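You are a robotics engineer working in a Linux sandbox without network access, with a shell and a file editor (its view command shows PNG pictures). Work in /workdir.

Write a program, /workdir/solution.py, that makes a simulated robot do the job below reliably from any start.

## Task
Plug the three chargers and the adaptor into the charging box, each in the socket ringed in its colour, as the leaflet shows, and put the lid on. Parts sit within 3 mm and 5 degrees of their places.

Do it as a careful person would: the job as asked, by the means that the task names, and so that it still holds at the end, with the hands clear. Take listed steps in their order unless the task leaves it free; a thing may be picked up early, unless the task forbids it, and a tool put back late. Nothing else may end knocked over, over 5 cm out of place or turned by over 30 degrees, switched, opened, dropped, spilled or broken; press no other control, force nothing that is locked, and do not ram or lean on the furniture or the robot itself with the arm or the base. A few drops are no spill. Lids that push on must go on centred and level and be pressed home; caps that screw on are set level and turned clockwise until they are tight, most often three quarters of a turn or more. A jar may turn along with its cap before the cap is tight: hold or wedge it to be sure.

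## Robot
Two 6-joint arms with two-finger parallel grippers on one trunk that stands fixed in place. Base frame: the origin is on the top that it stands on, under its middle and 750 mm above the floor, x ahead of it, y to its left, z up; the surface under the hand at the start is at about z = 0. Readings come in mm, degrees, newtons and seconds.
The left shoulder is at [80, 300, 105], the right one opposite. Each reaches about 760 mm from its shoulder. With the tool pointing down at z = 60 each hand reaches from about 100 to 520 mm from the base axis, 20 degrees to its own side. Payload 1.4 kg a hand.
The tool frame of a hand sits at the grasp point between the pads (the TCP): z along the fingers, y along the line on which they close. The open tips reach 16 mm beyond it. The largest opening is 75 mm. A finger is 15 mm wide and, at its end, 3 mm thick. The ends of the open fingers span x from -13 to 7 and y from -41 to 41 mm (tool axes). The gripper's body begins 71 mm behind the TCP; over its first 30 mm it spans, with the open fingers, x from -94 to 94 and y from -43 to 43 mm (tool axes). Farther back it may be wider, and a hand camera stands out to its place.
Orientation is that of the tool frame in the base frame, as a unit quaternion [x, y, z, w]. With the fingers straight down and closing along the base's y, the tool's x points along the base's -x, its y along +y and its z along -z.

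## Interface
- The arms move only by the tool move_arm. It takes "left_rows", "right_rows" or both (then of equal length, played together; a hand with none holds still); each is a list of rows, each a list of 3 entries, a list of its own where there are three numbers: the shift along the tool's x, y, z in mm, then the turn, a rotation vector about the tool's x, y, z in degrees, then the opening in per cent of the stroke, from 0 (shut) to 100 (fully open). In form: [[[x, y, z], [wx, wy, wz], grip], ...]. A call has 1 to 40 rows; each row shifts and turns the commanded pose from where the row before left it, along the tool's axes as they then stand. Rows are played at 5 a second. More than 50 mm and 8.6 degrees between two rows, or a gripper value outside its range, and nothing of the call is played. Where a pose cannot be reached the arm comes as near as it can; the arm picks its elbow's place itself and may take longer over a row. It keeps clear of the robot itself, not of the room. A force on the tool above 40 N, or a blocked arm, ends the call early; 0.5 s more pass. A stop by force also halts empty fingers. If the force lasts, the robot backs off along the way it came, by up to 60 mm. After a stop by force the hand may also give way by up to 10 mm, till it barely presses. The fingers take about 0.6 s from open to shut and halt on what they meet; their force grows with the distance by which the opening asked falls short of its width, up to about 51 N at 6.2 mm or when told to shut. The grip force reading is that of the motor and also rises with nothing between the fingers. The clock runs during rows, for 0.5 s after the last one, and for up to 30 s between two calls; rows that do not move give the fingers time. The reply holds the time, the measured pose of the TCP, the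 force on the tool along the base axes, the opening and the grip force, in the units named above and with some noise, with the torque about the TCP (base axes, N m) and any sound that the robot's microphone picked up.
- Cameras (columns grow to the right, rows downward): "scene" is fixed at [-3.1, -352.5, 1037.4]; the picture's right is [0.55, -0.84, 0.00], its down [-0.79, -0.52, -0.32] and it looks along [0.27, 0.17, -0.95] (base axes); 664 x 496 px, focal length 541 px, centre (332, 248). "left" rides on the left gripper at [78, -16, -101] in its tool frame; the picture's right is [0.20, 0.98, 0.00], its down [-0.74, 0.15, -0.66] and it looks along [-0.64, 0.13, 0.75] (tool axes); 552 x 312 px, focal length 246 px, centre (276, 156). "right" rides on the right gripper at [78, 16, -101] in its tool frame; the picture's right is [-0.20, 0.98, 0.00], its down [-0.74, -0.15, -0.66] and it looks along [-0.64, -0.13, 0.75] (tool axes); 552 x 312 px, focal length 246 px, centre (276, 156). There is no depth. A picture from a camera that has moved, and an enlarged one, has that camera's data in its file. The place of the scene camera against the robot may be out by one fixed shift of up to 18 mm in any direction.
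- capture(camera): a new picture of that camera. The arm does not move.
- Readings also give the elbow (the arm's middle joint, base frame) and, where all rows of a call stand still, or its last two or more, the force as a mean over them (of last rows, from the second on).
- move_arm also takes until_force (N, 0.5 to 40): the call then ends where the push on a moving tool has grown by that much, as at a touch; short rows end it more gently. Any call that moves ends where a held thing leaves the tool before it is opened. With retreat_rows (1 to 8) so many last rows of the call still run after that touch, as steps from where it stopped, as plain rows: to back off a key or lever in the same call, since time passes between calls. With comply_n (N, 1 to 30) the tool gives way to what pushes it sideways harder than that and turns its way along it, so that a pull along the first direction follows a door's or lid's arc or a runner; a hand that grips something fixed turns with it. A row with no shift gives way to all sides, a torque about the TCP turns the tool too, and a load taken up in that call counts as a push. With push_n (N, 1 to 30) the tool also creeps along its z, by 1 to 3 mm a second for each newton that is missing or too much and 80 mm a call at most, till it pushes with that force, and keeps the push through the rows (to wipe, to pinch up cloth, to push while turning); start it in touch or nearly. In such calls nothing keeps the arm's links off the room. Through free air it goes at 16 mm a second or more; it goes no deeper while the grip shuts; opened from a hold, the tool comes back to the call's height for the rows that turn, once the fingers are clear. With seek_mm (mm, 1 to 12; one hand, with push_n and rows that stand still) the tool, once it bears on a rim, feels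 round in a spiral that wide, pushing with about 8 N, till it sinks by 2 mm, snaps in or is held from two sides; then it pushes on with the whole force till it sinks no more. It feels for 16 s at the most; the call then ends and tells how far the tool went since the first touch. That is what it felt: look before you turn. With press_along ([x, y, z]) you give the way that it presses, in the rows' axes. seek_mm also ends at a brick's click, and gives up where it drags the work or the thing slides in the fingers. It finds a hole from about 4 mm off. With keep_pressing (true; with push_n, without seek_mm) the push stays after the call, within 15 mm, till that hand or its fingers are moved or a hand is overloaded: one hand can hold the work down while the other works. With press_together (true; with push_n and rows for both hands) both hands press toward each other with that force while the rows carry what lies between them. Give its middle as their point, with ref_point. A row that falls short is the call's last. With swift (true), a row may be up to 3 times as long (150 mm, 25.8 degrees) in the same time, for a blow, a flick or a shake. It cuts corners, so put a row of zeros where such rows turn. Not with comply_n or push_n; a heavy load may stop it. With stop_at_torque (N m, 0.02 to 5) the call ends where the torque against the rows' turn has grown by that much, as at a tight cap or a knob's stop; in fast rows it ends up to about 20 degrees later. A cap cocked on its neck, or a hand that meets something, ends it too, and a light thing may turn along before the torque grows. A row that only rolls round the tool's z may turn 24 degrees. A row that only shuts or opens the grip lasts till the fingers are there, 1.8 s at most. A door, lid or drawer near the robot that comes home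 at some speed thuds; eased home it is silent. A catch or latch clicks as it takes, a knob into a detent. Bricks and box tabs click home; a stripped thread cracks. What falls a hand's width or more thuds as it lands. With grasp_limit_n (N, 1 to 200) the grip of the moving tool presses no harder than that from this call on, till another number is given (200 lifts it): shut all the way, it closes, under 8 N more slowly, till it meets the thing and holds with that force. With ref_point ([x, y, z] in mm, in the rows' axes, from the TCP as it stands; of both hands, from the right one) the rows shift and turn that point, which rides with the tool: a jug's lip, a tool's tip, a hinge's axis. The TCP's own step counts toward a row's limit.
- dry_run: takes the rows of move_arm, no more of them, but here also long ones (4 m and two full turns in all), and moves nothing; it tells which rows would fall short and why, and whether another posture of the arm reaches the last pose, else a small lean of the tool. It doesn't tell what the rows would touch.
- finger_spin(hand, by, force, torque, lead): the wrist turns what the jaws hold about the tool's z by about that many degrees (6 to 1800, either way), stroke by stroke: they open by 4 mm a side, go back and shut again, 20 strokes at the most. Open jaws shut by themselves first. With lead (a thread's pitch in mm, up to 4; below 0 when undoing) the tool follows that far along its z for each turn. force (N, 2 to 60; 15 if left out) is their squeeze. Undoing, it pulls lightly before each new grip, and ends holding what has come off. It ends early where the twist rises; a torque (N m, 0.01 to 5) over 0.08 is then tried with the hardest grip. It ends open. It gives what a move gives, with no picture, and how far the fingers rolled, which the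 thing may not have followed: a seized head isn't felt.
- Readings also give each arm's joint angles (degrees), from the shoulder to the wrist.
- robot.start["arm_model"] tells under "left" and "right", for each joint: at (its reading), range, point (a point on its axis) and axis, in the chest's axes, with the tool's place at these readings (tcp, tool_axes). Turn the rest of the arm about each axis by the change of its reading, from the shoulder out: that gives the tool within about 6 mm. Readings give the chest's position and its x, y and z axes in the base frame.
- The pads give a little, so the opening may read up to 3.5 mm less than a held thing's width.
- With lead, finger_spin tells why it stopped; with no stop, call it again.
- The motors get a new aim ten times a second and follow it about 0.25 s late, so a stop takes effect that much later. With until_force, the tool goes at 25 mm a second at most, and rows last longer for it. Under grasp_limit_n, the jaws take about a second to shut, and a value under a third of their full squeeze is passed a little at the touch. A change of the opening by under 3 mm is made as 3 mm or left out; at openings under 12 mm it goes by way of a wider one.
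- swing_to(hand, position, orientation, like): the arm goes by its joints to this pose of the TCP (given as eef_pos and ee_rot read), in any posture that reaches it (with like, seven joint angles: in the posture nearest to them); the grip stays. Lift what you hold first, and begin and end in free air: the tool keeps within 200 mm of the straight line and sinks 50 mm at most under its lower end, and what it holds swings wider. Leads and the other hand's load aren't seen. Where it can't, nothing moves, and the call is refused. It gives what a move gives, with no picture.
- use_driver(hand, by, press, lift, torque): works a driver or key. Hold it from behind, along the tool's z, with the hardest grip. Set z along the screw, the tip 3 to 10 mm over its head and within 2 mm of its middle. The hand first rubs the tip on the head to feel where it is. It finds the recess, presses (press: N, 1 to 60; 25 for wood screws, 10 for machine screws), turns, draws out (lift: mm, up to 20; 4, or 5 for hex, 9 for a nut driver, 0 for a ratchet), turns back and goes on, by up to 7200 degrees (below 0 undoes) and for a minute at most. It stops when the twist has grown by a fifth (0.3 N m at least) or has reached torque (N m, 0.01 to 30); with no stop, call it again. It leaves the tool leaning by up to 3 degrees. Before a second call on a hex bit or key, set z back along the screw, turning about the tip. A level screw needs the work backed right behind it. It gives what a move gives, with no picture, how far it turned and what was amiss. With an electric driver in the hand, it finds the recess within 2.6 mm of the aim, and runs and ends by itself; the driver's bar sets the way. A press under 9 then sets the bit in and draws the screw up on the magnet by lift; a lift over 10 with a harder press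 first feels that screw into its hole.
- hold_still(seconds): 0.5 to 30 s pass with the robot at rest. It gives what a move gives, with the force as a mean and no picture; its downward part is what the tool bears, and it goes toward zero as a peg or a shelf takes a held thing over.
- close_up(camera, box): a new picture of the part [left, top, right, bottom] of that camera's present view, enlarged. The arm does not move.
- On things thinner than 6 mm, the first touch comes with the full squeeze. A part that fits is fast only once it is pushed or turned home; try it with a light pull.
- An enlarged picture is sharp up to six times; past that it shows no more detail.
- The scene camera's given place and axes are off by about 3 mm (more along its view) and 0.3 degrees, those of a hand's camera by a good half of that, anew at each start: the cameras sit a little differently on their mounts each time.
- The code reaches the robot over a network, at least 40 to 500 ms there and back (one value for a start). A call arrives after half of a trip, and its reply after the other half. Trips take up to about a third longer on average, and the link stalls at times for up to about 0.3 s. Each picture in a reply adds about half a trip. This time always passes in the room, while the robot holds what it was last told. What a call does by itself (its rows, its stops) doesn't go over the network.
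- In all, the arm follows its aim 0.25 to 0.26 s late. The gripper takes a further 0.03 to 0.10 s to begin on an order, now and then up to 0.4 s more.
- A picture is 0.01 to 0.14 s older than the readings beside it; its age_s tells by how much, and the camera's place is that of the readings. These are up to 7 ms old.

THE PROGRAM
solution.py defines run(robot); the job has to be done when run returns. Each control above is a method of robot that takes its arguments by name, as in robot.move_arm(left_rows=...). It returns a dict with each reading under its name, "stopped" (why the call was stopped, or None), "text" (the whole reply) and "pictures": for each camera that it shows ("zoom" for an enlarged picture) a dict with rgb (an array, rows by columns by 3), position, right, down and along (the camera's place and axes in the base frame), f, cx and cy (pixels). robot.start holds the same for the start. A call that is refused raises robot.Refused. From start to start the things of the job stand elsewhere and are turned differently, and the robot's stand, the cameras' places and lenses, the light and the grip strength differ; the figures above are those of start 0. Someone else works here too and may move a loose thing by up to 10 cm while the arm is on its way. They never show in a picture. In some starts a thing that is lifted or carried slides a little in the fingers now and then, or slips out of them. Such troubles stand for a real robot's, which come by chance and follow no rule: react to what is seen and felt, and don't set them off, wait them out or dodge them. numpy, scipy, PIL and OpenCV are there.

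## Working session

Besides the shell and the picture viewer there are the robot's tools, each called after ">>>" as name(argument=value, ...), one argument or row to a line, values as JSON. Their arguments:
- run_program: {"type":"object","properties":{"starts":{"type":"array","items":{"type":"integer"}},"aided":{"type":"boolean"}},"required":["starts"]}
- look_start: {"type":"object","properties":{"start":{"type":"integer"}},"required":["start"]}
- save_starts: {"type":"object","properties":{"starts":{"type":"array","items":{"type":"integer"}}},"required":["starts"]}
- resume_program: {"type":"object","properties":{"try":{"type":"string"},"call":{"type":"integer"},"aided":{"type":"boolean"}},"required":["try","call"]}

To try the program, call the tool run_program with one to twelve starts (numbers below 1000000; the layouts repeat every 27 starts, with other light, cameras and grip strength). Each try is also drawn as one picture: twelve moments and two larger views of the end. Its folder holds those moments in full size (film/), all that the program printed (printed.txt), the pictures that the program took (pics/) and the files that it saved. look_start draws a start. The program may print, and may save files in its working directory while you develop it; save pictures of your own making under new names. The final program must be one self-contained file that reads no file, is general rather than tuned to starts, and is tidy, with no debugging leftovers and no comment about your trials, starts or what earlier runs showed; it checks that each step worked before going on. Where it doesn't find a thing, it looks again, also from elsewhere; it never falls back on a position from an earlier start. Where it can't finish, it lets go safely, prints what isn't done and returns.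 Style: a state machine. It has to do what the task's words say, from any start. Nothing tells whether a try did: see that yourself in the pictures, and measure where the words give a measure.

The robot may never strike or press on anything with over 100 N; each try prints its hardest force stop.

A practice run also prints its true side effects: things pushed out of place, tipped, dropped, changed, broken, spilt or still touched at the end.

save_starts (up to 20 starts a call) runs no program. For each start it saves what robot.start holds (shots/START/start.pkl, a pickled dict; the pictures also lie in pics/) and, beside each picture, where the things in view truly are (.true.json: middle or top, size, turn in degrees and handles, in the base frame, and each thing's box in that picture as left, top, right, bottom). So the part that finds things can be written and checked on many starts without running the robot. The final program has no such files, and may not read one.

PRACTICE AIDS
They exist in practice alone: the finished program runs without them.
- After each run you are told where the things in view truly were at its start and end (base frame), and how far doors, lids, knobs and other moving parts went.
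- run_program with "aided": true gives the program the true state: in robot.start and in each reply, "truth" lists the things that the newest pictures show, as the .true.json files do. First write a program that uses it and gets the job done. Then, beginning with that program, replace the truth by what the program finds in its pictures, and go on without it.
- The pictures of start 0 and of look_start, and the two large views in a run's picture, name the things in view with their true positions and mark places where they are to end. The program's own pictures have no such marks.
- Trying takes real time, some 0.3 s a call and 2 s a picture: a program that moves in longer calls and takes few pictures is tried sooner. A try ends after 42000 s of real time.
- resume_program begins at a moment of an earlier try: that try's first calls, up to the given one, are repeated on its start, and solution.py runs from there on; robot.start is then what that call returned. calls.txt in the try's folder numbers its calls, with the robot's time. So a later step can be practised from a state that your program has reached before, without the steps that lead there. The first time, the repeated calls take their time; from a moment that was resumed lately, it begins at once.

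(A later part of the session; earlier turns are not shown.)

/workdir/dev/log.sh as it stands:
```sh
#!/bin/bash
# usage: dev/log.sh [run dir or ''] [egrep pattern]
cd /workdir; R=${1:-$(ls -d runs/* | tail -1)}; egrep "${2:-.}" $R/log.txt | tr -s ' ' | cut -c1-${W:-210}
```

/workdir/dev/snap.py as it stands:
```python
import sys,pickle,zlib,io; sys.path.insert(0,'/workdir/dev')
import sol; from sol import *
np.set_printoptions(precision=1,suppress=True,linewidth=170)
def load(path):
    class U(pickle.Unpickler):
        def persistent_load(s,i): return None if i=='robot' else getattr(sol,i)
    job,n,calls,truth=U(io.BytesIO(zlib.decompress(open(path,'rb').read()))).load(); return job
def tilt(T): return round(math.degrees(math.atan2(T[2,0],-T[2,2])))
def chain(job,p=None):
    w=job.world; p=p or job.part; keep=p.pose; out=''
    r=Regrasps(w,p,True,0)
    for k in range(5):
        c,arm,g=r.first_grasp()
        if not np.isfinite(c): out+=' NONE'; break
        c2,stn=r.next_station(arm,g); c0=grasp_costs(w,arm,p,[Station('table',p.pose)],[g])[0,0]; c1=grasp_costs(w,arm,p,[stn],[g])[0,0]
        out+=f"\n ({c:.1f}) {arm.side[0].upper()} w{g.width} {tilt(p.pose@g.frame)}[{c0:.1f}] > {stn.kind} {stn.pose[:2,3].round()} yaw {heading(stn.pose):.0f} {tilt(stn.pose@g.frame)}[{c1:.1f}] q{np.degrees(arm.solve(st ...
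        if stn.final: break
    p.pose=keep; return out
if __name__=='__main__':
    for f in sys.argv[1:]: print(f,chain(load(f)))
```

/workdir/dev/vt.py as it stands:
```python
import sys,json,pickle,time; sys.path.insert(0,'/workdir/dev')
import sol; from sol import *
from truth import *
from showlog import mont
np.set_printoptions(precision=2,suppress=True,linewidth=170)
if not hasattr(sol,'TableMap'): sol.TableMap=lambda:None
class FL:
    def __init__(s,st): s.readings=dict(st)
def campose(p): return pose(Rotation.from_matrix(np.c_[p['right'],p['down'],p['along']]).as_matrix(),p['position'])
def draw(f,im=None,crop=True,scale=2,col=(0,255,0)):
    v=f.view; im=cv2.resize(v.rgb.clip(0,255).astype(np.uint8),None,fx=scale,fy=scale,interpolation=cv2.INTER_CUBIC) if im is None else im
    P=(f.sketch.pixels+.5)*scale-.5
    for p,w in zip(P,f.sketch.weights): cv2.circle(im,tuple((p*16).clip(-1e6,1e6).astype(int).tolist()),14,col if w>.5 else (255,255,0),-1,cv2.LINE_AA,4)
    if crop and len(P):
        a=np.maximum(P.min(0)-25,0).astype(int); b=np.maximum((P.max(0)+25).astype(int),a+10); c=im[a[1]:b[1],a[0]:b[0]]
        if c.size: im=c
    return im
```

>>> run_program(
  starts=[0,3,4,5],
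  aided=true,
)

```text
start 0: the program ran to its end; ended at 522 s after 259 calls; force stops 0; side effects: none; picture: runs/026_start0/film.png
truly, at the start (base frame, mm): blue charger middle [458.0, -412.0, 35.0], turned 169.0 degrees; black charger middle [404.0, -156.0, 17.0], turned -29.0 degrees; pink charger middle [121.0, -169.0, 14.0], turned -29.0 degrees; grey adaptor middle [263.0, -419.0, 25.0], turned -22.0 degrees; charging box lid middle [234.0, 124.0, 18.0], turned 11.0 degrees; camera body middle [337.0, 334.0, 18.0], turned -78.0 degrees; battery cover middle [350.0, 250.0, 8.0], turned -105.0 degrees; charger holder middle [344.0, -391.0, 14.0], turned -101.0 degrees; charging box cord middle [543.0, -348.0, 21.0]; camera battery middle [230.0, 260.0, 14.0], turned -15.0 degrees; steel thumb nut middle [225.0, 350.0, 8.0], turned 90.0 degrees; charging box middle [270.0, -120.0, 41.0], turned -90.0 degrees; leaflet middle [559.0, 490.0, 133.0], turned -90.0 degrees; leaflet middle [594.0, -55.0, 133.0], turned -91.0 degrees; charging box plug middle [687.0, -420.0, 160.0], turned -90.0 degrees; wrist cuff middle [235.0, 640.0, 44.0], turned -82.0 degrees
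truly, at the end (base frame, mm): blue charger middle [270.0, -32.0, 42.0], turned -90.0 degrees; black charger middle [360.0, -391.0, 39.0], turned -9.0 degrees; pink charger middle [121.0, -169.0, 14.0], turned -29.0 degrees; grey adaptor middle [263.0, -419.0, 25.0], turned -22.0 degrees; charging box lid middle [234.0, 124.0, 18.0], turned 11.0 degrees; charger holder middle [344.0, -389.0, 14.0], turned -100.0 degrees; steel thumb nut middle [225.0, 350.0, 8.0], turned 90.0 degrees; wrist cuff middle [235.0, 640.0, 44.0], turned -82.0 degrees; camera body middle [337.0, 334.0, 18.0], turned -78.0 degrees; camera battery middle [230.0, 260.0, 14.0], turned -15.0 degrees; charging box middle [270.0, -120.0, 41.0], turned -90.0 degrees; battery cover middle [350.0, 250.0, 8.0], turned -105.0 degrees; camera bracket middle [356.0, 688.0, 9.0], turned -96.0 degrees; charging box cord middle [543.0, -348.0, 21.0]; leaflet middle [559.0, 490.0, 133.0], turned -90.0 degrees; charging box plug middle [687.0, -420.0, 160.0], turned -90.0 degrees
setback inspect the black part is not where it was; setback choose there is no way to take the black part; setback choose there is no way to take the black part; setback choose there is no way to take the black part; setback choose there is no way to take the black part; setback choose there is no way to take the black part; setback choose there is no way to take the black part; setback choose there is no way to take the black part; setback choose there is no way to take the black part; setback choose there is no way to take the black part; setback choose there is no way to take the black part; Giving up: there is no way to take the black part.
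Not done: the black part, the pink part, the grey part, the lid part.

start 3: the program ran to its end; ended at 868 s after 458 calls; force stops 1, the hardest at 40 N; side effects: none; picture: runs/026_start3/film.png
truly, at the start (base frame, mm): blue charger middle [430.0, 115.0, 13.0], turned 88.0 degrees; black charger middle [242.0, -283.0, 17.0], turned -171.0 degrees; pink charger middle [127.0, 18.0, 14.0], turned 114.0 degrees; grey adaptor middle [160.0, -203.0, 23.0], turned 24.0 degrees; charging box lid middle [268.0, 319.0, 18.0], turned 12.0 degrees; battery cover middle [350.0, 450.0, 8.0], turned -105.0 degrees; charger holder middle [320.0, -155.0, 14.0], turned -90.0 degrees; charging box cord middle [543.0, -148.0, 21.0]; leaflet middle [590.0, 136.0, 133.0], turned -87.0 degrees; charging box middle [270.0, 80.0, 41.0], turned -90.0 degrees; camera body middle [337.0, 534.0, 18.0], turned -78.0 degrees; charging box plug middle [687.0, -220.0, 160.0], turned -90.0 degrees; leaflet middle [559.0, 690.0, 133.0], turned -90.0 degrees
truly, at the end (base frame, mm): pink charger middle [270.0, 64.0, 44.0], turned 90.0 degrees; charging box lid middle [270.0, 80.0, 94.0], turned -90.0 degrees; camera battery middle [230.0, 460.0, 14.0], turned -15.0 degrees; steel thumb nut middle [225.0, 550.0, 8.0], turned 90.0 degrees; battery cover middle [350.0, 450.0, 8.0], turned -105.0 degrees; camera body middle [337.0, 534.0, 18.0], turned -78.0 degrees; charger holder middle [321.0, -153.0, 14.0], turned -90.0 degrees; charging box cord middle [543.0, -148.0, 21.0]; charging box middle [270.0, 80.0, 41.0], turned -90.0 degrees; leaflet middle [559.0, 690.0, 133.0], turned -90.0 degrees
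setback set_down no free way for the left arm;

start 4: the program ran to its end; ended at 1699 s after 697 calls; force stops 0; side effects: none; picture: runs/026_start4/film.png
truly, at the start (base frame, mm): blue charger middle [148.0, 36.0, 13.0], turned 31.0 degrees; black charger middle [129.0, -114.0, 17.0], turned 25.0 degrees; pink charger middle [448.0, 135.0, 14.0], turned -17.0 degrees; grey adaptor middle [268.0, -272.0, 20.0], turned 173.0 degrees; charging box lid middle [294.0, 307.0, 18.0], turned -5.0 degrees; charger holder middle [320.0, -155.0, 14.0], turned -90.0 degrees; battery cover middle [350.0, 450.0, 8.0], turned -105.0 degrees; charging box cord middle [543.0, -148.0, 21.0]; leaflet middle [596.0, 163.0, 133.0], turned -92.0 degrees; camera battery middle [230.0, 460.0, 14.0], turned -15.0 degrees; charging box middle [270.0, 80.0, 41.0], turned -90.0 degrees; camera body middle [337.0, 534.0, 18.0], turned -78.0 degrees; charging box plug middle [687.0, -220.0, 160.0], turned -90.0 degrees; leaflet middle [559.0, 690.0, 133.0], turned -90.0 degrees
truly, at the end (base frame, mm): blue charger middle [270.0, 168.0, 42.0], turned -90.0 degrees; black charger middle [129.0, -114.0, 17.0], turned 25.0 degrees; pink charger middle [448.0, 135.0, 14.0], turned -17.0 degrees; grey adaptor middle [268.0, -272.0, 20.0], turned 173.0 degrees; charging box lid middle [294.0, 307.0, 18.0], turned -5.0 degrees; camera battery middle [230.0, 460.0, 14.0], turned -15.0 degrees; battery cover middle [350.0, 450.0, 8.0], turned -105.0 degrees; charger holder middle [320.0, -155.0, 14.0], turned -90.0 degrees; charging box cord middle [543.0, -148.0, 21.0]; charging box middle [270.0, 80.0, 41.0], turned -90.0 degrees; leaflet middle [559.0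, 690.0, 133.0], turned -90.0 degrees
setback inspect the holder part is not where it was; setback inspect the black part is not where it was; setback scout not found: black; setback inspect the holder part is not where it was; setback inspect the black part is not where it was; setback inspect the black part is not where it was; setback scout not found: black; setback inspect the holder part is not where it was; setback inspect the black part is not where it was; setback scout not found: black; setback inspect the black part is not where it was; Giving up: the black part is not where it was.
Not done: the black part, the pink part, the grey part, the lid part.

start 5: the program ran to its end; ended at 1396 s after 603 calls; force stops 0; side effects: none; picture: runs/026_start5/film.png
truly, at the start (base frame, mm): blue charger middle [333.0, -147.0, 35.0], turned 171.0 degrees; black charger middle [259.0, -268.0, 17.0], turned -7.0 degrees; pink charger middle [268.0, -136.0, 37.0], turned 171.0 degrees; grey adaptor middle [440.0, 69.0, 20.0], turned -49.0 degrees; charging box lid middle [293.0, 330.0, 18.0], turned -171.0 degrees; battery cover middle [350.0, 450.0, 8.0], turned -105.0 degrees; charging box cord middle [543.0, -148.0, 21.0]; leaflet middle [594.0, 120.0, 133.0], turned -90.0 degrees; charging box middle [270.0, 80.0, 41.0], turned -90.0 degrees; camera body middle [337.0, 534.0, 18.0], turned -78.0 degrees; charger holder middle [218.0, -128.0, 14.0], turned -99.0 degrees; charging box plug middle [687.0, -220.0, 160.0], turned -90.0 degrees; steel thumb nut middle [225.0, 550.0, 8.0], turned 90.0 degrees; leaflet middle [559.0, 690.0, 133.0], turned -90.0 degrees
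truly, at the end (base frame, mm): blue charger middle [270.0, 168.0, 42.0], turned -90.0 degrees; black charger middle [270.0, 116.0, 46.0], turned -90.0 degrees; pink charger middle [270.0, 64.0, 44.0], turned 90.0 degrees; grey adaptor middle [421.0, 144.0, 20.0], turned -5.0 degrees; charging box lid middle [293.0, 330.0, 18.0], turned -171.0 degrees; camera battery middle [230.0, 460.0, 14.0], turned -15.0 degrees; steel thumb nut middle [225.0, 550.0, 8.0], turned 90.0 degrees; battery cover middle [350.0, 450.0, 8.0], turned -105.0 degrees; camera body middle [337.0, 534.0, 18.0], turned -78.0 degrees; charger holder middle [218.0, -128.0, 14.0], turned -99.0 degrees; charging box cord middle [543.0, -148.0, 21.0]; charging box middle [270.0, 80.0, 41.0], turned -90.0 degrees; wrist cuff middle [235.0, 840.0, 44.0], turned -82.0 degrees; leaflet middle [559.0, 690.0, 133.0], turned -90.0 degrees
setback inspect the grey part is not where it was; setback scout not found: grey; setback inspect the grey part is not where it was; setback inspect the grey part is not where it was; setback inspect the grey part is not where it was; setback choose there is no way to take the grey part; setback choose there is no way to take the grey part; setback choose there is no way to take the grey part; setback choose there is no way to take the grey part; setback choose there is no way to take the grey part; setback choose there is no way to take the grey part; Giving up: there is no way to take the grey part.
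Not done: the grey part, the lid part.
```

```bash
cd /workdir; cat > dev/around.sh <<'E'
#!/bin/bash
# usage: dev/around.sh run [lines before] [nth setback count] -> log lines before the first setbacks
cd /workdir; W=${W:-175} dev/log.sh runs/$1 | egrep -v '== (choose|withdraw|next_part|bring)| settle | cal ' | grep -m${3:-1} -B${2:-12} -A${4:-0} 'SETBACK'
E
chmod +x dev/around.sh
dev/around.sh 026_start0 10 2; echo; dev/around.sh 026_start4 6 2; echo; dev/around.sh 026_start5 9 1; echo;  dev/around.sh 026_start3 4 1; dev/log.sh runs/026_start3 'stopped|lid_miss|snap|== press|real=.*report'
```

```text
[132] move {'until_force': 8} [-0.2 -0.2 -0.4] [-0.6 0.2 0.1] []
[135] == inspect t=216 real=252
[138] fit holder m0.36 sh0.40 st0.75 li0.59 moved [ 3.6 -0.3 -0.4] [ 0.2 -0.2 0.2] err [ 0.1 -2.5 2.5]
[139] identify black m0.32 sh0.65 st0.89 li0.33 ha0.25 pin0/0.00 moved [ 0.3 -1. -1.1] [-0.2 -0.4 1. ] err [-1.6 -1.1 -0.4]
[141] identify black m-0.04 sh0.71 st0.29 li0.76 ha0.33 pin24/0.60 moved [0.4 0.2 0.1] [ 0. 0. -0.2] err [-258. 127.6 -18.2]
[142] identify black m0.36 sh0.58 st0.93 li0.35 ha0.23 pin0/0.00 moved [-0. -0.8 -2. ] [-0.1 0.1 0.6] err [-1.8 -1.4 0.3]
[143] identify black m0.19 sh0.19 st0.83 li0.62 ha0.48 pin11/0.99 moved [ 1.7 -0.1 -0.6] [-0. -0.1 3.2] err [-89.8 -37.7 -25.8]
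[144] identify black m-0.20 sh0.63 st0.26 li0.51 ha0.40 pin35/0.63 moved [-0.4 -0.2 0.2] [-0. 0.1 -1.3] err [ 11.6 -268.3 -17. ]
[145] identify black m0.01 sh0.00 st0.64 li0.95 ha0.00 pin0/0.00 moved [ 0.1 0. -0. ] [-0. -0. -0.] err [-136.7 183.8 -8.2]
[146] identify black m-0.05 sh0.41 st0.33 li0.86 ha0.53 pin9/0.57 moved [-0.3 0.3 -0.3] [0.1 0.1 0.2] err [-80.8 -32.4 -23.4]
[146] !! SETBACK the black part is not where it was
--
[207] identify black m-0.07 sh0.60 st0.36 li0.87 ha0.46 pin48/0.40 moved [-0.3 0.7 0.1] [ 0.1 -0.1 1.4] err [-56.4 379.9 12.1]
[208] identify black m-0.28 sh0.13 st0.13 li0.97 ha0.95 pin0/0.00 moved [-0.4 -0.2 0. ] [ 0. 0. -0.4] err [-131.2 389.3 -18.6]
[209] identify black m0.13 sh0.00 st0.00 li0.00 ha0.00 pin0/0.00 moved [ 1.2 -2.9 -1.7] [ 2.5 -4.8 -3.3] err [-129. 122.5 -22.8]
[210] identify black m-0.16 sh0.31 st0.30 li0.89 ha0.64 pin0/0.00 moved [-0.2 0.6 0. ] [-0. -0. -0.7] err [-462.6 159.7 -24.5]
[213] identify black m-0.26 sh0.37 st0.26 li0.95 ha0.67 pin0/0.00 moved [ -4.1 -12.3 7.3] [ 3.3 1.1 -0.5] err [ 202.6 -306.5 2.5]
[214] identify black m0.11 sh0.35 st0.60 li0.84 ha0.22 pin0/0.00 moved [0.8 1.9 4.3] [10.5 -2. 0.5] err [-110.9 -15.8 -19.4]
[215] identify black m0.18 sh0.01 st0.44 li0.00 ha0.12 pin0/0.00 moved [-6.1 4.1 -3.7] [ 1. -5.1 -3.2] err [-93.2 -39.3 -22.6]
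[216] identify black m0.10 sh0.41 st0.48 li0.86 ha0.22 pin0/0.00 moved [-0.5 0.3 0.1] [-0. -0.1 -1.7] err [-130.2 370.5 19.2]
[217] identify black m0.08 sh0.06 st0.75 li0.00 ha0.00 pin10/0.75 moved [ 0.1 -0. -0. ] [-0. -0. 0.1] err [-93.4 487.2 -9.9]
[218] identify black m0.41 sh0.21 st0.98 li0.95 ha0.11 pin0/0.00 moved [ 0.3 -0.6 0.8] [-0.3 -0.1 -1.6] err [ 43.8 -6. -20.3]
[218] !! SETBACK there is no way to take the black part

[130] move {} [ 1.8 -0.7 33.1] [1.7 2.2 0.3] []
[131] move {} [ 3.5 -2.2 31.6] [2.5 2.7 0.4] ['heard: snap']
[135] == check_plug t=278 real=281
[136] fit blue m0.61 sh0.67 st0.95 li0.89 ha0.28 pin0/0.00 moved [0.8 1.5 0. ] [-0.3 -0.6 0.6] err [ 1.6 -0.2 -0.4]
[136] == inspect t=278 real=283
[140] fit holder m0.08 sh0.23 st0.69 li0.00 moved [ 0.2 2.5 -1. ] [0.1 0.2 0.1] err [-1.4 1.4 1.4]
[140] !! SETBACK the holder part is not where it was
--
[154] identify black m0.37 sh1.00 st0.87 li0.39 ha0.25 pin48/0.79 moved [ 0.3 -0.3 -2.6] [ 0.1 -0.3 -1.3] err [-1.1 1.4 -2.5]
[155] identify black m0.24 sh0.36 st0.79 li0.99 ha0.37 pin0/0.00 moved [ 2.5 -0.8 -1.7] [ 6. 14.4 -1.8] err [ -50.7 -140.7 1.3]
[156] identify black m-0.02 sh0.60 st0.44 li0.94 ha0.70 pin13/0.53 moved [-0.2 -0.6 -0.2] [-0.1 -0.1 -0.9] err [-144.2 155.8 -1.3]
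[157] identify black m0.04 sh0.51 st0.56 li0.94 ha0.67 pin0/0.00 moved [ 1.5 -0.7 0.5] [0.3 0.3 2.4] err [-194.8 189. 0.3]
[158] identify black m-0.24 sh0.33 st0.31 li0.93 ha0.92 pin0/0.00 moved [-0.1 0.2 0.5] [ 0. 0.1 -2.7] err [-288.9 305.3 16.9]
[159] identify black m-0.42 sh0.48 st0.03 li0.47 ha0.30 pin0/0.00 moved [-0.5 -0.2 0. ] [-0. 0. 0.5] err [-95.5 38.7 2.8]
[159] !! SETBACK the black part is not where it was

[210] held grey m0.58 sh0.98 st0.75 li0.78 ha0.00 pin48/0.76 moved [-0.1 -0.2 0.3] [ 1.4 -1.1 -0.1] err [-0.1 1.5 1.8] true [439.0, 69.0, 46.0] 90
[210] == set_down table [436. 158. 20.] tilt -10 q[-25. 30. -3. 59. -10. 63.] t=360 real=395
[212] held grey m0.59 sh0.98 st0.75 li0.81 ha0.00 pin48/0.75 moved [-0.1 -0.5 -0.1] [1. 0.4 0.2] err [-0.2 0.3 1.1] true [422.0, 147.0, 53.0] 87
[215] move {'until_force': 8} [-0.1 0. 1. ] [0.1 0.6 0. ] []
[218] == inspect t=377 real=411
[222] identify grey m0.38 sh1.00 st0.90 li0.11 ha0.05 pin48/0.89 moved [ 0.3 -0.1 0.5] [ 0. 0.3 -0.5] err [0.2 1.2 0.2]
[224] identify grey m0.20 sh0.00 st0.00 li0.00 ha0.00 pin0/0.00 moved [ 0.3 2.2 -1.3] [ 0.8 -1.5 6.9] err [-159.7 -30.9 8.7]
[225] identify grey m0.40 sh1.00 st0.91 li0.15 ha0.05 pin48/0.91 moved [ 0. -0.8 -0.2] [0.1 0.2 0.4] err [0.7 0.9 0.6]
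[226] identify grey m0.05 sh0.21 st0.64 li0.44 ha0.15 pin0/0.00 moved [-0.2 -0.9 -0. ] [ 0. -0. 0.6] err [-166.3 34.6 49.1]
[226] !! SETBACK the grey part is not where it was

[227] move {} [-0.8 -0.5 -2.3] [-0.7 -0.3 -0.4] ['stops so far: 1, the hardest at 40 N']
[228] held pink m0.54 sh0.67 st0.78 li0.78 ha0.00 pin0/0.00 moved [-0. 0.1 -1. ] [ 0.5 -1.3 -0.2] err [-2.5 -2.9 -0.1] true [126.0, 23.0, 44.0] 90
[228] held pink m0.58 sh0.67 st0.84 li0.77 ha0.00 pin0/0.00 moved [ 0.2 0.3 -1.2] [ 1.1 -2.9 -0.1] err [-2.3 -2.7 0. ] true [126.0, 23.0, 44.0] 90
[228] == set_down table [ 139. -100. 14.] tilt -13 q[-81. 31. -4. 60. 13. -81.] t=446 real=459
[228] !! SETBACK no free way for the left arm
[120] move {} [-0.5 0.9 4.8] [-1.4 1.3 0.3] ['heard: snap', 'stops so far: 1, the hardest at 40 N', 'stopped in row 3 (left hand): the force on the tool passed its limit at 40 N (the readings are from after the
[207] move {} [ 1.3 -1.3 23. ] [ 2.6 3. -0.3] ['heard: snap', 'stops so far: 1, the hardest at 40 N']
[339] move {} [ 1.6 2.9 34.8] [-2. 1.8 0.1] ['heard: snap', 'stops so far: 1, the hardest at 40 N']
[402] move {'until_force': 10} [-0.7 0.8 -1. ] [ 0.3 0.1 -0.4] ['stops so far: 1, the hardest at 40 N', "stopped in row 7 (left hand): the force on the tool changed by as much as was asked; the commanded pose n
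[415] move {} [-1.3 -0.4 22.5] [ 2.2 -2.1 -1.3] ['heard: snap', 'stops so far: 1, the hardest at 40 N']
[449] lid_miss [0.7 0.6 1.9] [269.0, 81.0, 94.0] [270.0, 80.0, 41.0]
[457] lid_miss [ 1.8 -0.6 -0.1] [270.0, 80.0, 94.0] [270.0, 80.0, 41.0]
```

```bash
cd /workdir && wc -l src/*.py && ls runs | tail -8
```

```text
  168 src/10_geometry.py
  108 src/30_kinematics.py
   98 src/35_things.py
  155 src/40_arm.py
  297 src/50_vision.py
  268 src/55_eyes.py
  326 src/60_planning.py
  547 src/70_job.py
 1967 total
022_start1
023_start1
024_start1
025_start1
026_start0
026_start3
026_start4
026_start5
```

```bash
cd /workdir && cat src/00*.py src/10_geometry.py src/35_things.py
```

```text
"""Plug three chargers and an adaptor into the charging box and put the lid on.

A lying plug cannot be pushed into a socket with the grasp that lifts it, so it
is stood in the slot of the charger holder and taken again from above.  The
joint readings are too coarse for the pin holes: every grasp and insertion is
aimed by fitting the things' edges in the hand camera's pictures.

Lengths are in mm, poses are 4 x 4 matrices in the base frame.
"""
import itertools
import math

import cv2
import numpy as np
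from scipy import ndimage
from scipy.optimize import least_squares
from scipy.spatial import ConvexHull
from scipy.spatial.transform import Rotation


class Setback(Exception):
    """A step did not work out; the state machine decides what comes next."""


# ---------------------------------------------------------------- geometry

def pose(rotation=None, position=(0, 0, 0)):
    out = np.eye(4)
    if rotation is not None:
        out[:3, :3] = rotation
    out[:3, 3] = position
    return out


def shift(x=0.0, y=0.0, z=0.0):
    return pose(None, (x, y, z))


def spin(axis, radians):
    """Turns about coordinate axis 0, 1 or 2, for one angle or an array of them."""
    radians = np.asarray(radians, float)
    out = np.tile(np.eye(4), radians.shape + (1, 1))
    i, j = (axis + 1) % 3, (axis + 2) % 3
    out[..., i, i] = out[..., j, j] = np.cos(radians)
    out[..., j, i] = np.sin(radians)
    out[..., i, j] = -np.sin(radians)
    return out


def turn(axis, degrees):
    return spin("xyz".index(axis), np.radians(degrees))


def inverse(a):
    return np.linalg.inv(a)


def carry(a, points):
    """Points (n, 3) moved by one pose or by a stack of poses."""
    moved = np.asarray(points, float) @ np.swapaxes(a[..., :3, :3], -1, -2)
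    return moved + (a[:3, 3] if a.ndim == 2 else a[..., None, :3, 3])


def unit(v):
    v = np.asarray(v, float)
    return v / np.maximum(np.linalg.norm(v, axis=-1, keepdims=True), 1e-9)


def nudged(a, step):
    """The pose shifted by step[:3] and turned about its origin by step[3:]."""
    return pose(cv2.Rodrigues(np.asarray(step[3:], float))[0] @ a[:3, :3], a[:3, 3] + step[:3])


def offset(a, b):
    """The step for which nudged(a, step) is b."""
    return np.r_[b[:3, 3] - a[:3, 3], Rotation.from_matrix(b[:3, :3] @ a[:3, :3].T).as_rotvec()]


def gap(a, b):
    """Distance and angle (degrees) between two poses."""
    step = offset(a, b)
    return np.linalg.norm(step[:3]), math.degrees(np.linalg.norm(step[3:]))


def heading(a):
    return math.degrees(math.atan2(a[1, 0], a[0, 0]))


def standing(x, y, yaw=0.0, z=0.0):
    return shift(x, y, z) @ turn("z", yaw)


def covered(planes, eye, points, skin):
    """Which points a convex body (rows of normal and offset, shrunk by skin) hides from the eye."""
    rate = (points - eye) @ planes[:, :3].T
    at = -(planes[:, :3] @ eye + planes[:, 3] + skin) / np.where(np.abs(rate) < 1e-9, 1e-9, rate)
    enter, leave = np.where(rate < 0, at, -np.inf).max(1), np.where(rate >= 0, at, np.inf).min(1)
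    return (enter < leave) & (enter < 1) & (leave > 0)


class Block:
    """A cuboid with rounded edges; paint names its colour."""

    def __init__(self, low, high, radius=0.0, paint=None, frame=None):
        low, high = np.array(low, float), np.array(high, float)
        self.half = (high - low) / 2
        self.radius, self.paint = radius, paint
        self.frame = (np.eye(4) if frame is None else frame) @ pose(None, (low + high) / 2)

    def at(self, frame):
        return Block(-self.half, self.half, self.radius, self.paint, frame @ self.frame)

    def corners(self):
        return carry(self.frame, self.half * list(itertools.product((-1, 1), repeat=3)))

    def distance(self, points):
        over = np.abs((points - self.frame[:3, 3]) @ self.frame[:3, :3]) - self.half + self.radius
        return np.linalg.norm(np.maximum(over, 0), axis=-1) + np.minimum(over.max(-1), 0) - self.radius

    def hides(self, eye, points, skin):
        normals = np.vstack([self.frame[:3, :3].T, -self.frame[:3, :3].T])
        planes = np.c_[normals, -normals @ self.frame[:3, 3] - np.tile(self.half, 2)]
        return covered(planes, eye, points, skin)

    def edges(self, eye, spacing):
        """Rows of point, direction, outward normal and weight along the edges that face the eye."""
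        eye, core = carry(inverse(self.frame), eye), self.half - self.radius
        rows = [np.empty((0, 10))]
        for axis, a, b in itertools.product(range(3), (-1, 1), (-1, 1)):
            pair, signs = [(axis + 1) % 3, (axis + 2) % 3], np.array([a, b])
            ray = signs * core[pair] - eye[pair]
            facing = signs * ray < 0
            length = core[axis] - 0.7
            if length < 1 or not facing.any() or (facing.all() and not core[pair].any()):
                continue
            outward = unit(signs if facing.all() else (-ray[1], ray[0]))
            outward = outward * np.sign(outward @ signs)
            edge = np.zeros((int(math.sqrt(60 * length) / spacing) + 2, 10))
            edge[:, axis], edge[:, 3 + axis] = np.linspace(-length, length, len(edge)), 1
            edge[:, pair], edge[:, 6 + np.array(pair)] = signs * core[pair] + self.radius * outward, outward
            edge[:, 9] = 0.4 if facing.all() else 1.0
            rows.append(edge)
        rows, axes = np.vstack(rows), self.frame[:3, :3].T
        return np.c_[carry(self.frame, rows[:, :3]), rows[:, 3:6] @ axes, rows[:, 6:9] @ axes, rows[:, 9]]

    def patches(self, eye, spacing):
        """Points spread over the faces that look toward the eye."""
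        eye, inner = carry(inverse(self.frame), eye), np.maximum(self.half - 3, 0)
        points = [np.empty((0, 3))]
        for axis in np.flatnonzero(np.abs(eye) - self.half > 0.25 * np.linalg.norm(eye)):
            ticks = [np.linspace(-h, h, int(2 * h / spacing) + 2) for h in inner]
            ticks[axis] = [math.copysign(self.half[axis], eye[axis])]
            points.append(list(itertools.product(*ticks)))
        return carry(self.frame, np.vstack(points))


class Post(Block):
    """An upright cylinder."""

    def __init__(self, foot, radius, height):
        super().__init__((-radius, -radius, 0), (radius, radius, height), frame=foot)

    def distance(self, points):
        local = points - self.frame[:3, 3]
        over = np.stack([np.hypot(local[..., 0], local[..., 1]), np.abs(local[..., 2])], -1) - self.half[1:]
        return np.linalg.norm(np.maximum(over, 0), axis=-1) + np.minimum(over.max(-1), 0)


# ---------------------------------------------------------------- the things

PIN_LENGTH, PIN_SPACING, PIN_RADIUS = 19.0, 19.0, 2.0
BOX_HEIGHT, STRIP_TOP, RAIL_TOP = 82.0, 34.5, 27.0
RING_RADII, HOLE_RADIUS = (16.2, 21.0), 3.0
LID_LIP, LID_TOP, HANDLE_TOP, HANDLE_WIDTH = 6.0, 10.0, 35.0, 12.0
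SOCKETS = {"blue": 88.0, "black": 36.0, "pink": -16.0, "grey": -68.0}  # in the leaflet's order


class Thing:
    """A rigid thing made of blocks; pose is None until it has been seen.

    Its marks are flat rings: (middle, inner radius, outer radius, paint).
    """

    def __init__(self, name, blocks, spacing, marks=()):
        self.name, self.blocks, self.spacing, self.marks = name, blocks, spacing, marks
        self.pose, self.last_pose, self.middle = None, None, np.zeros(3)
        self.not_at = []  # places where something else was taken for it

    def centre(self):
        return carry(self.pose, self.middle)

    def corners(self, at=None):
        return np.vstack([block.corners() for block in self.solids(at)])

    def solids(self, at=None):
        return [block.at(self.pose if at is None else at) for block in self.blocks]

    def surface(self, spacing=9.0):
        """Points along the blocks' edges, to test the thing when it is carried."""
        points = []
        for block in self.blocks:
            ticks = [np.linspace(-h, h, max(2, int(2 * h / spacing) + 1)) for h in block.half]
            grid = np.array(list(itertools.product(*ticks)))
            points.append(carry(block.frame, grid[(np.abs(grid) >= block.half - 1e-6).sum(1) >= 2]))
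        return np.vstack(points)


class Plug(Thing):
    """Origin between the pins' roots, x along the pair of pins, pins along -z."""

    def __init__(self, name, width, depth, height, overhang=0.0):
        size, middle = np.array([width, depth, height]), np.array([-overhang, 0, height / 2])
        pins = [Block((x - PIN_RADIUS, -PIN_RADIUS, -PIN_LENGTH), (x + PIN_RADIUS, PIN_RADIUS, 0), PIN_RADIUS)
                for x in (-PIN_SPACING / 2, PIN_SPACING / 2)]
        super().__init__(name, [Block(middle - size / 2, middle + size / 2, 2.5, name)] + pins, 2.0)
        self.size, self.middle, self.symmetric = size, middle, overhang == 0
        self.end_for_end = shift(-2 * overhang) @ turn("z", 180)  # leaves its body as it is
        self.trust = 0.0  # in which end has the pins

    def resting(self, face, x, y, yaw, floor=0.0):
        """Its pose with a face of LIES on a level floor and its body's middle over x, y."""
        turned = turn("z", yaw) @ LIES[face]
        height = floor + np.abs(turned[2, :3]) @ self.size / 2
        return shift(x, y, height) @ turned @ pose(None, -self.middle)

    def face(self):
        return max(LIES, key=lambda name: LIES[name][2, :3] @ self.pose[2, :3])


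LIES = {"back": turn("x", 90), "front": turn("x", -90), "left": turn("y", -90),
        "right": turn("y", 90), "top": turn("x", 180), "bottom": np.eye(4)}


def make_plugs():
    return [Plug("blue", 34, 26, 34), Plug("black", 40, 34, 42),
            Plug("pink", 36, 28, 38), Plug("grey", 66, 40, 36, overhang=16.0)]


def make_box():
    """Origin under its middle, y along the row of sockets toward the blue one."""
    walls = [Block((x, -130, 0), (x + 3, 130, BOX_HEIGHT), 0.5) for x in (-55, 52)]
    walls += [Block((-52, y, 0), (52, y + 3, BOX_HEIGHT), 0.5) for y in (-130, 127)]
    marks = [((0, y, STRIP_TOP), *RING_RADII, name) for name, y in SOCKETS.items()]
    marks += [((0, y + s * PIN_SPACING / 2, STRIP_TOP), 0, HOLE_RADIUS, None)
              for y in SOCKETS.values() for s in (-1, 1)]
    return Thing("box", walls + [Block((-25.5, -102, 0), (25.5, 118, STRIP_TOP), 1.0, "white")], 4.5, marks)


def make_holder():
    """Origin under its middle, x along the slot."""
    rails = [Block((-140, y, 4), (140, y + 20, RAIL_TOP), 0.5, "brown") for y in (-24.25, 4.25)]
    return Thing("holder", rails + [Block((-140, -30, 0), (140, 30, 4), 0.5)], 3.5)


def make_lid():
    """Origin under its middle, x along its length."""
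    return Thing("lid", [
        Block((-131, -56, LID_LIP), (131, 56, LID_TOP), 0.5, "pale"),
        Block((-45, -HANDLE_WIDTH / 2, LID_TOP), (45, HANDLE_WIDTH / 2, HANDLE_TOP), 2.0, "brown")], 3.0)


def make_feet():
    """The plates that the arms stand on."""
    return Thing("feet", [Block((x - 36, y - 100, 0), (x + 36, y + 100, 4), 0.5) for x, y, _ in BASES.values()], 3.0)

cat: 'src/00*.py': No such file or directory
```

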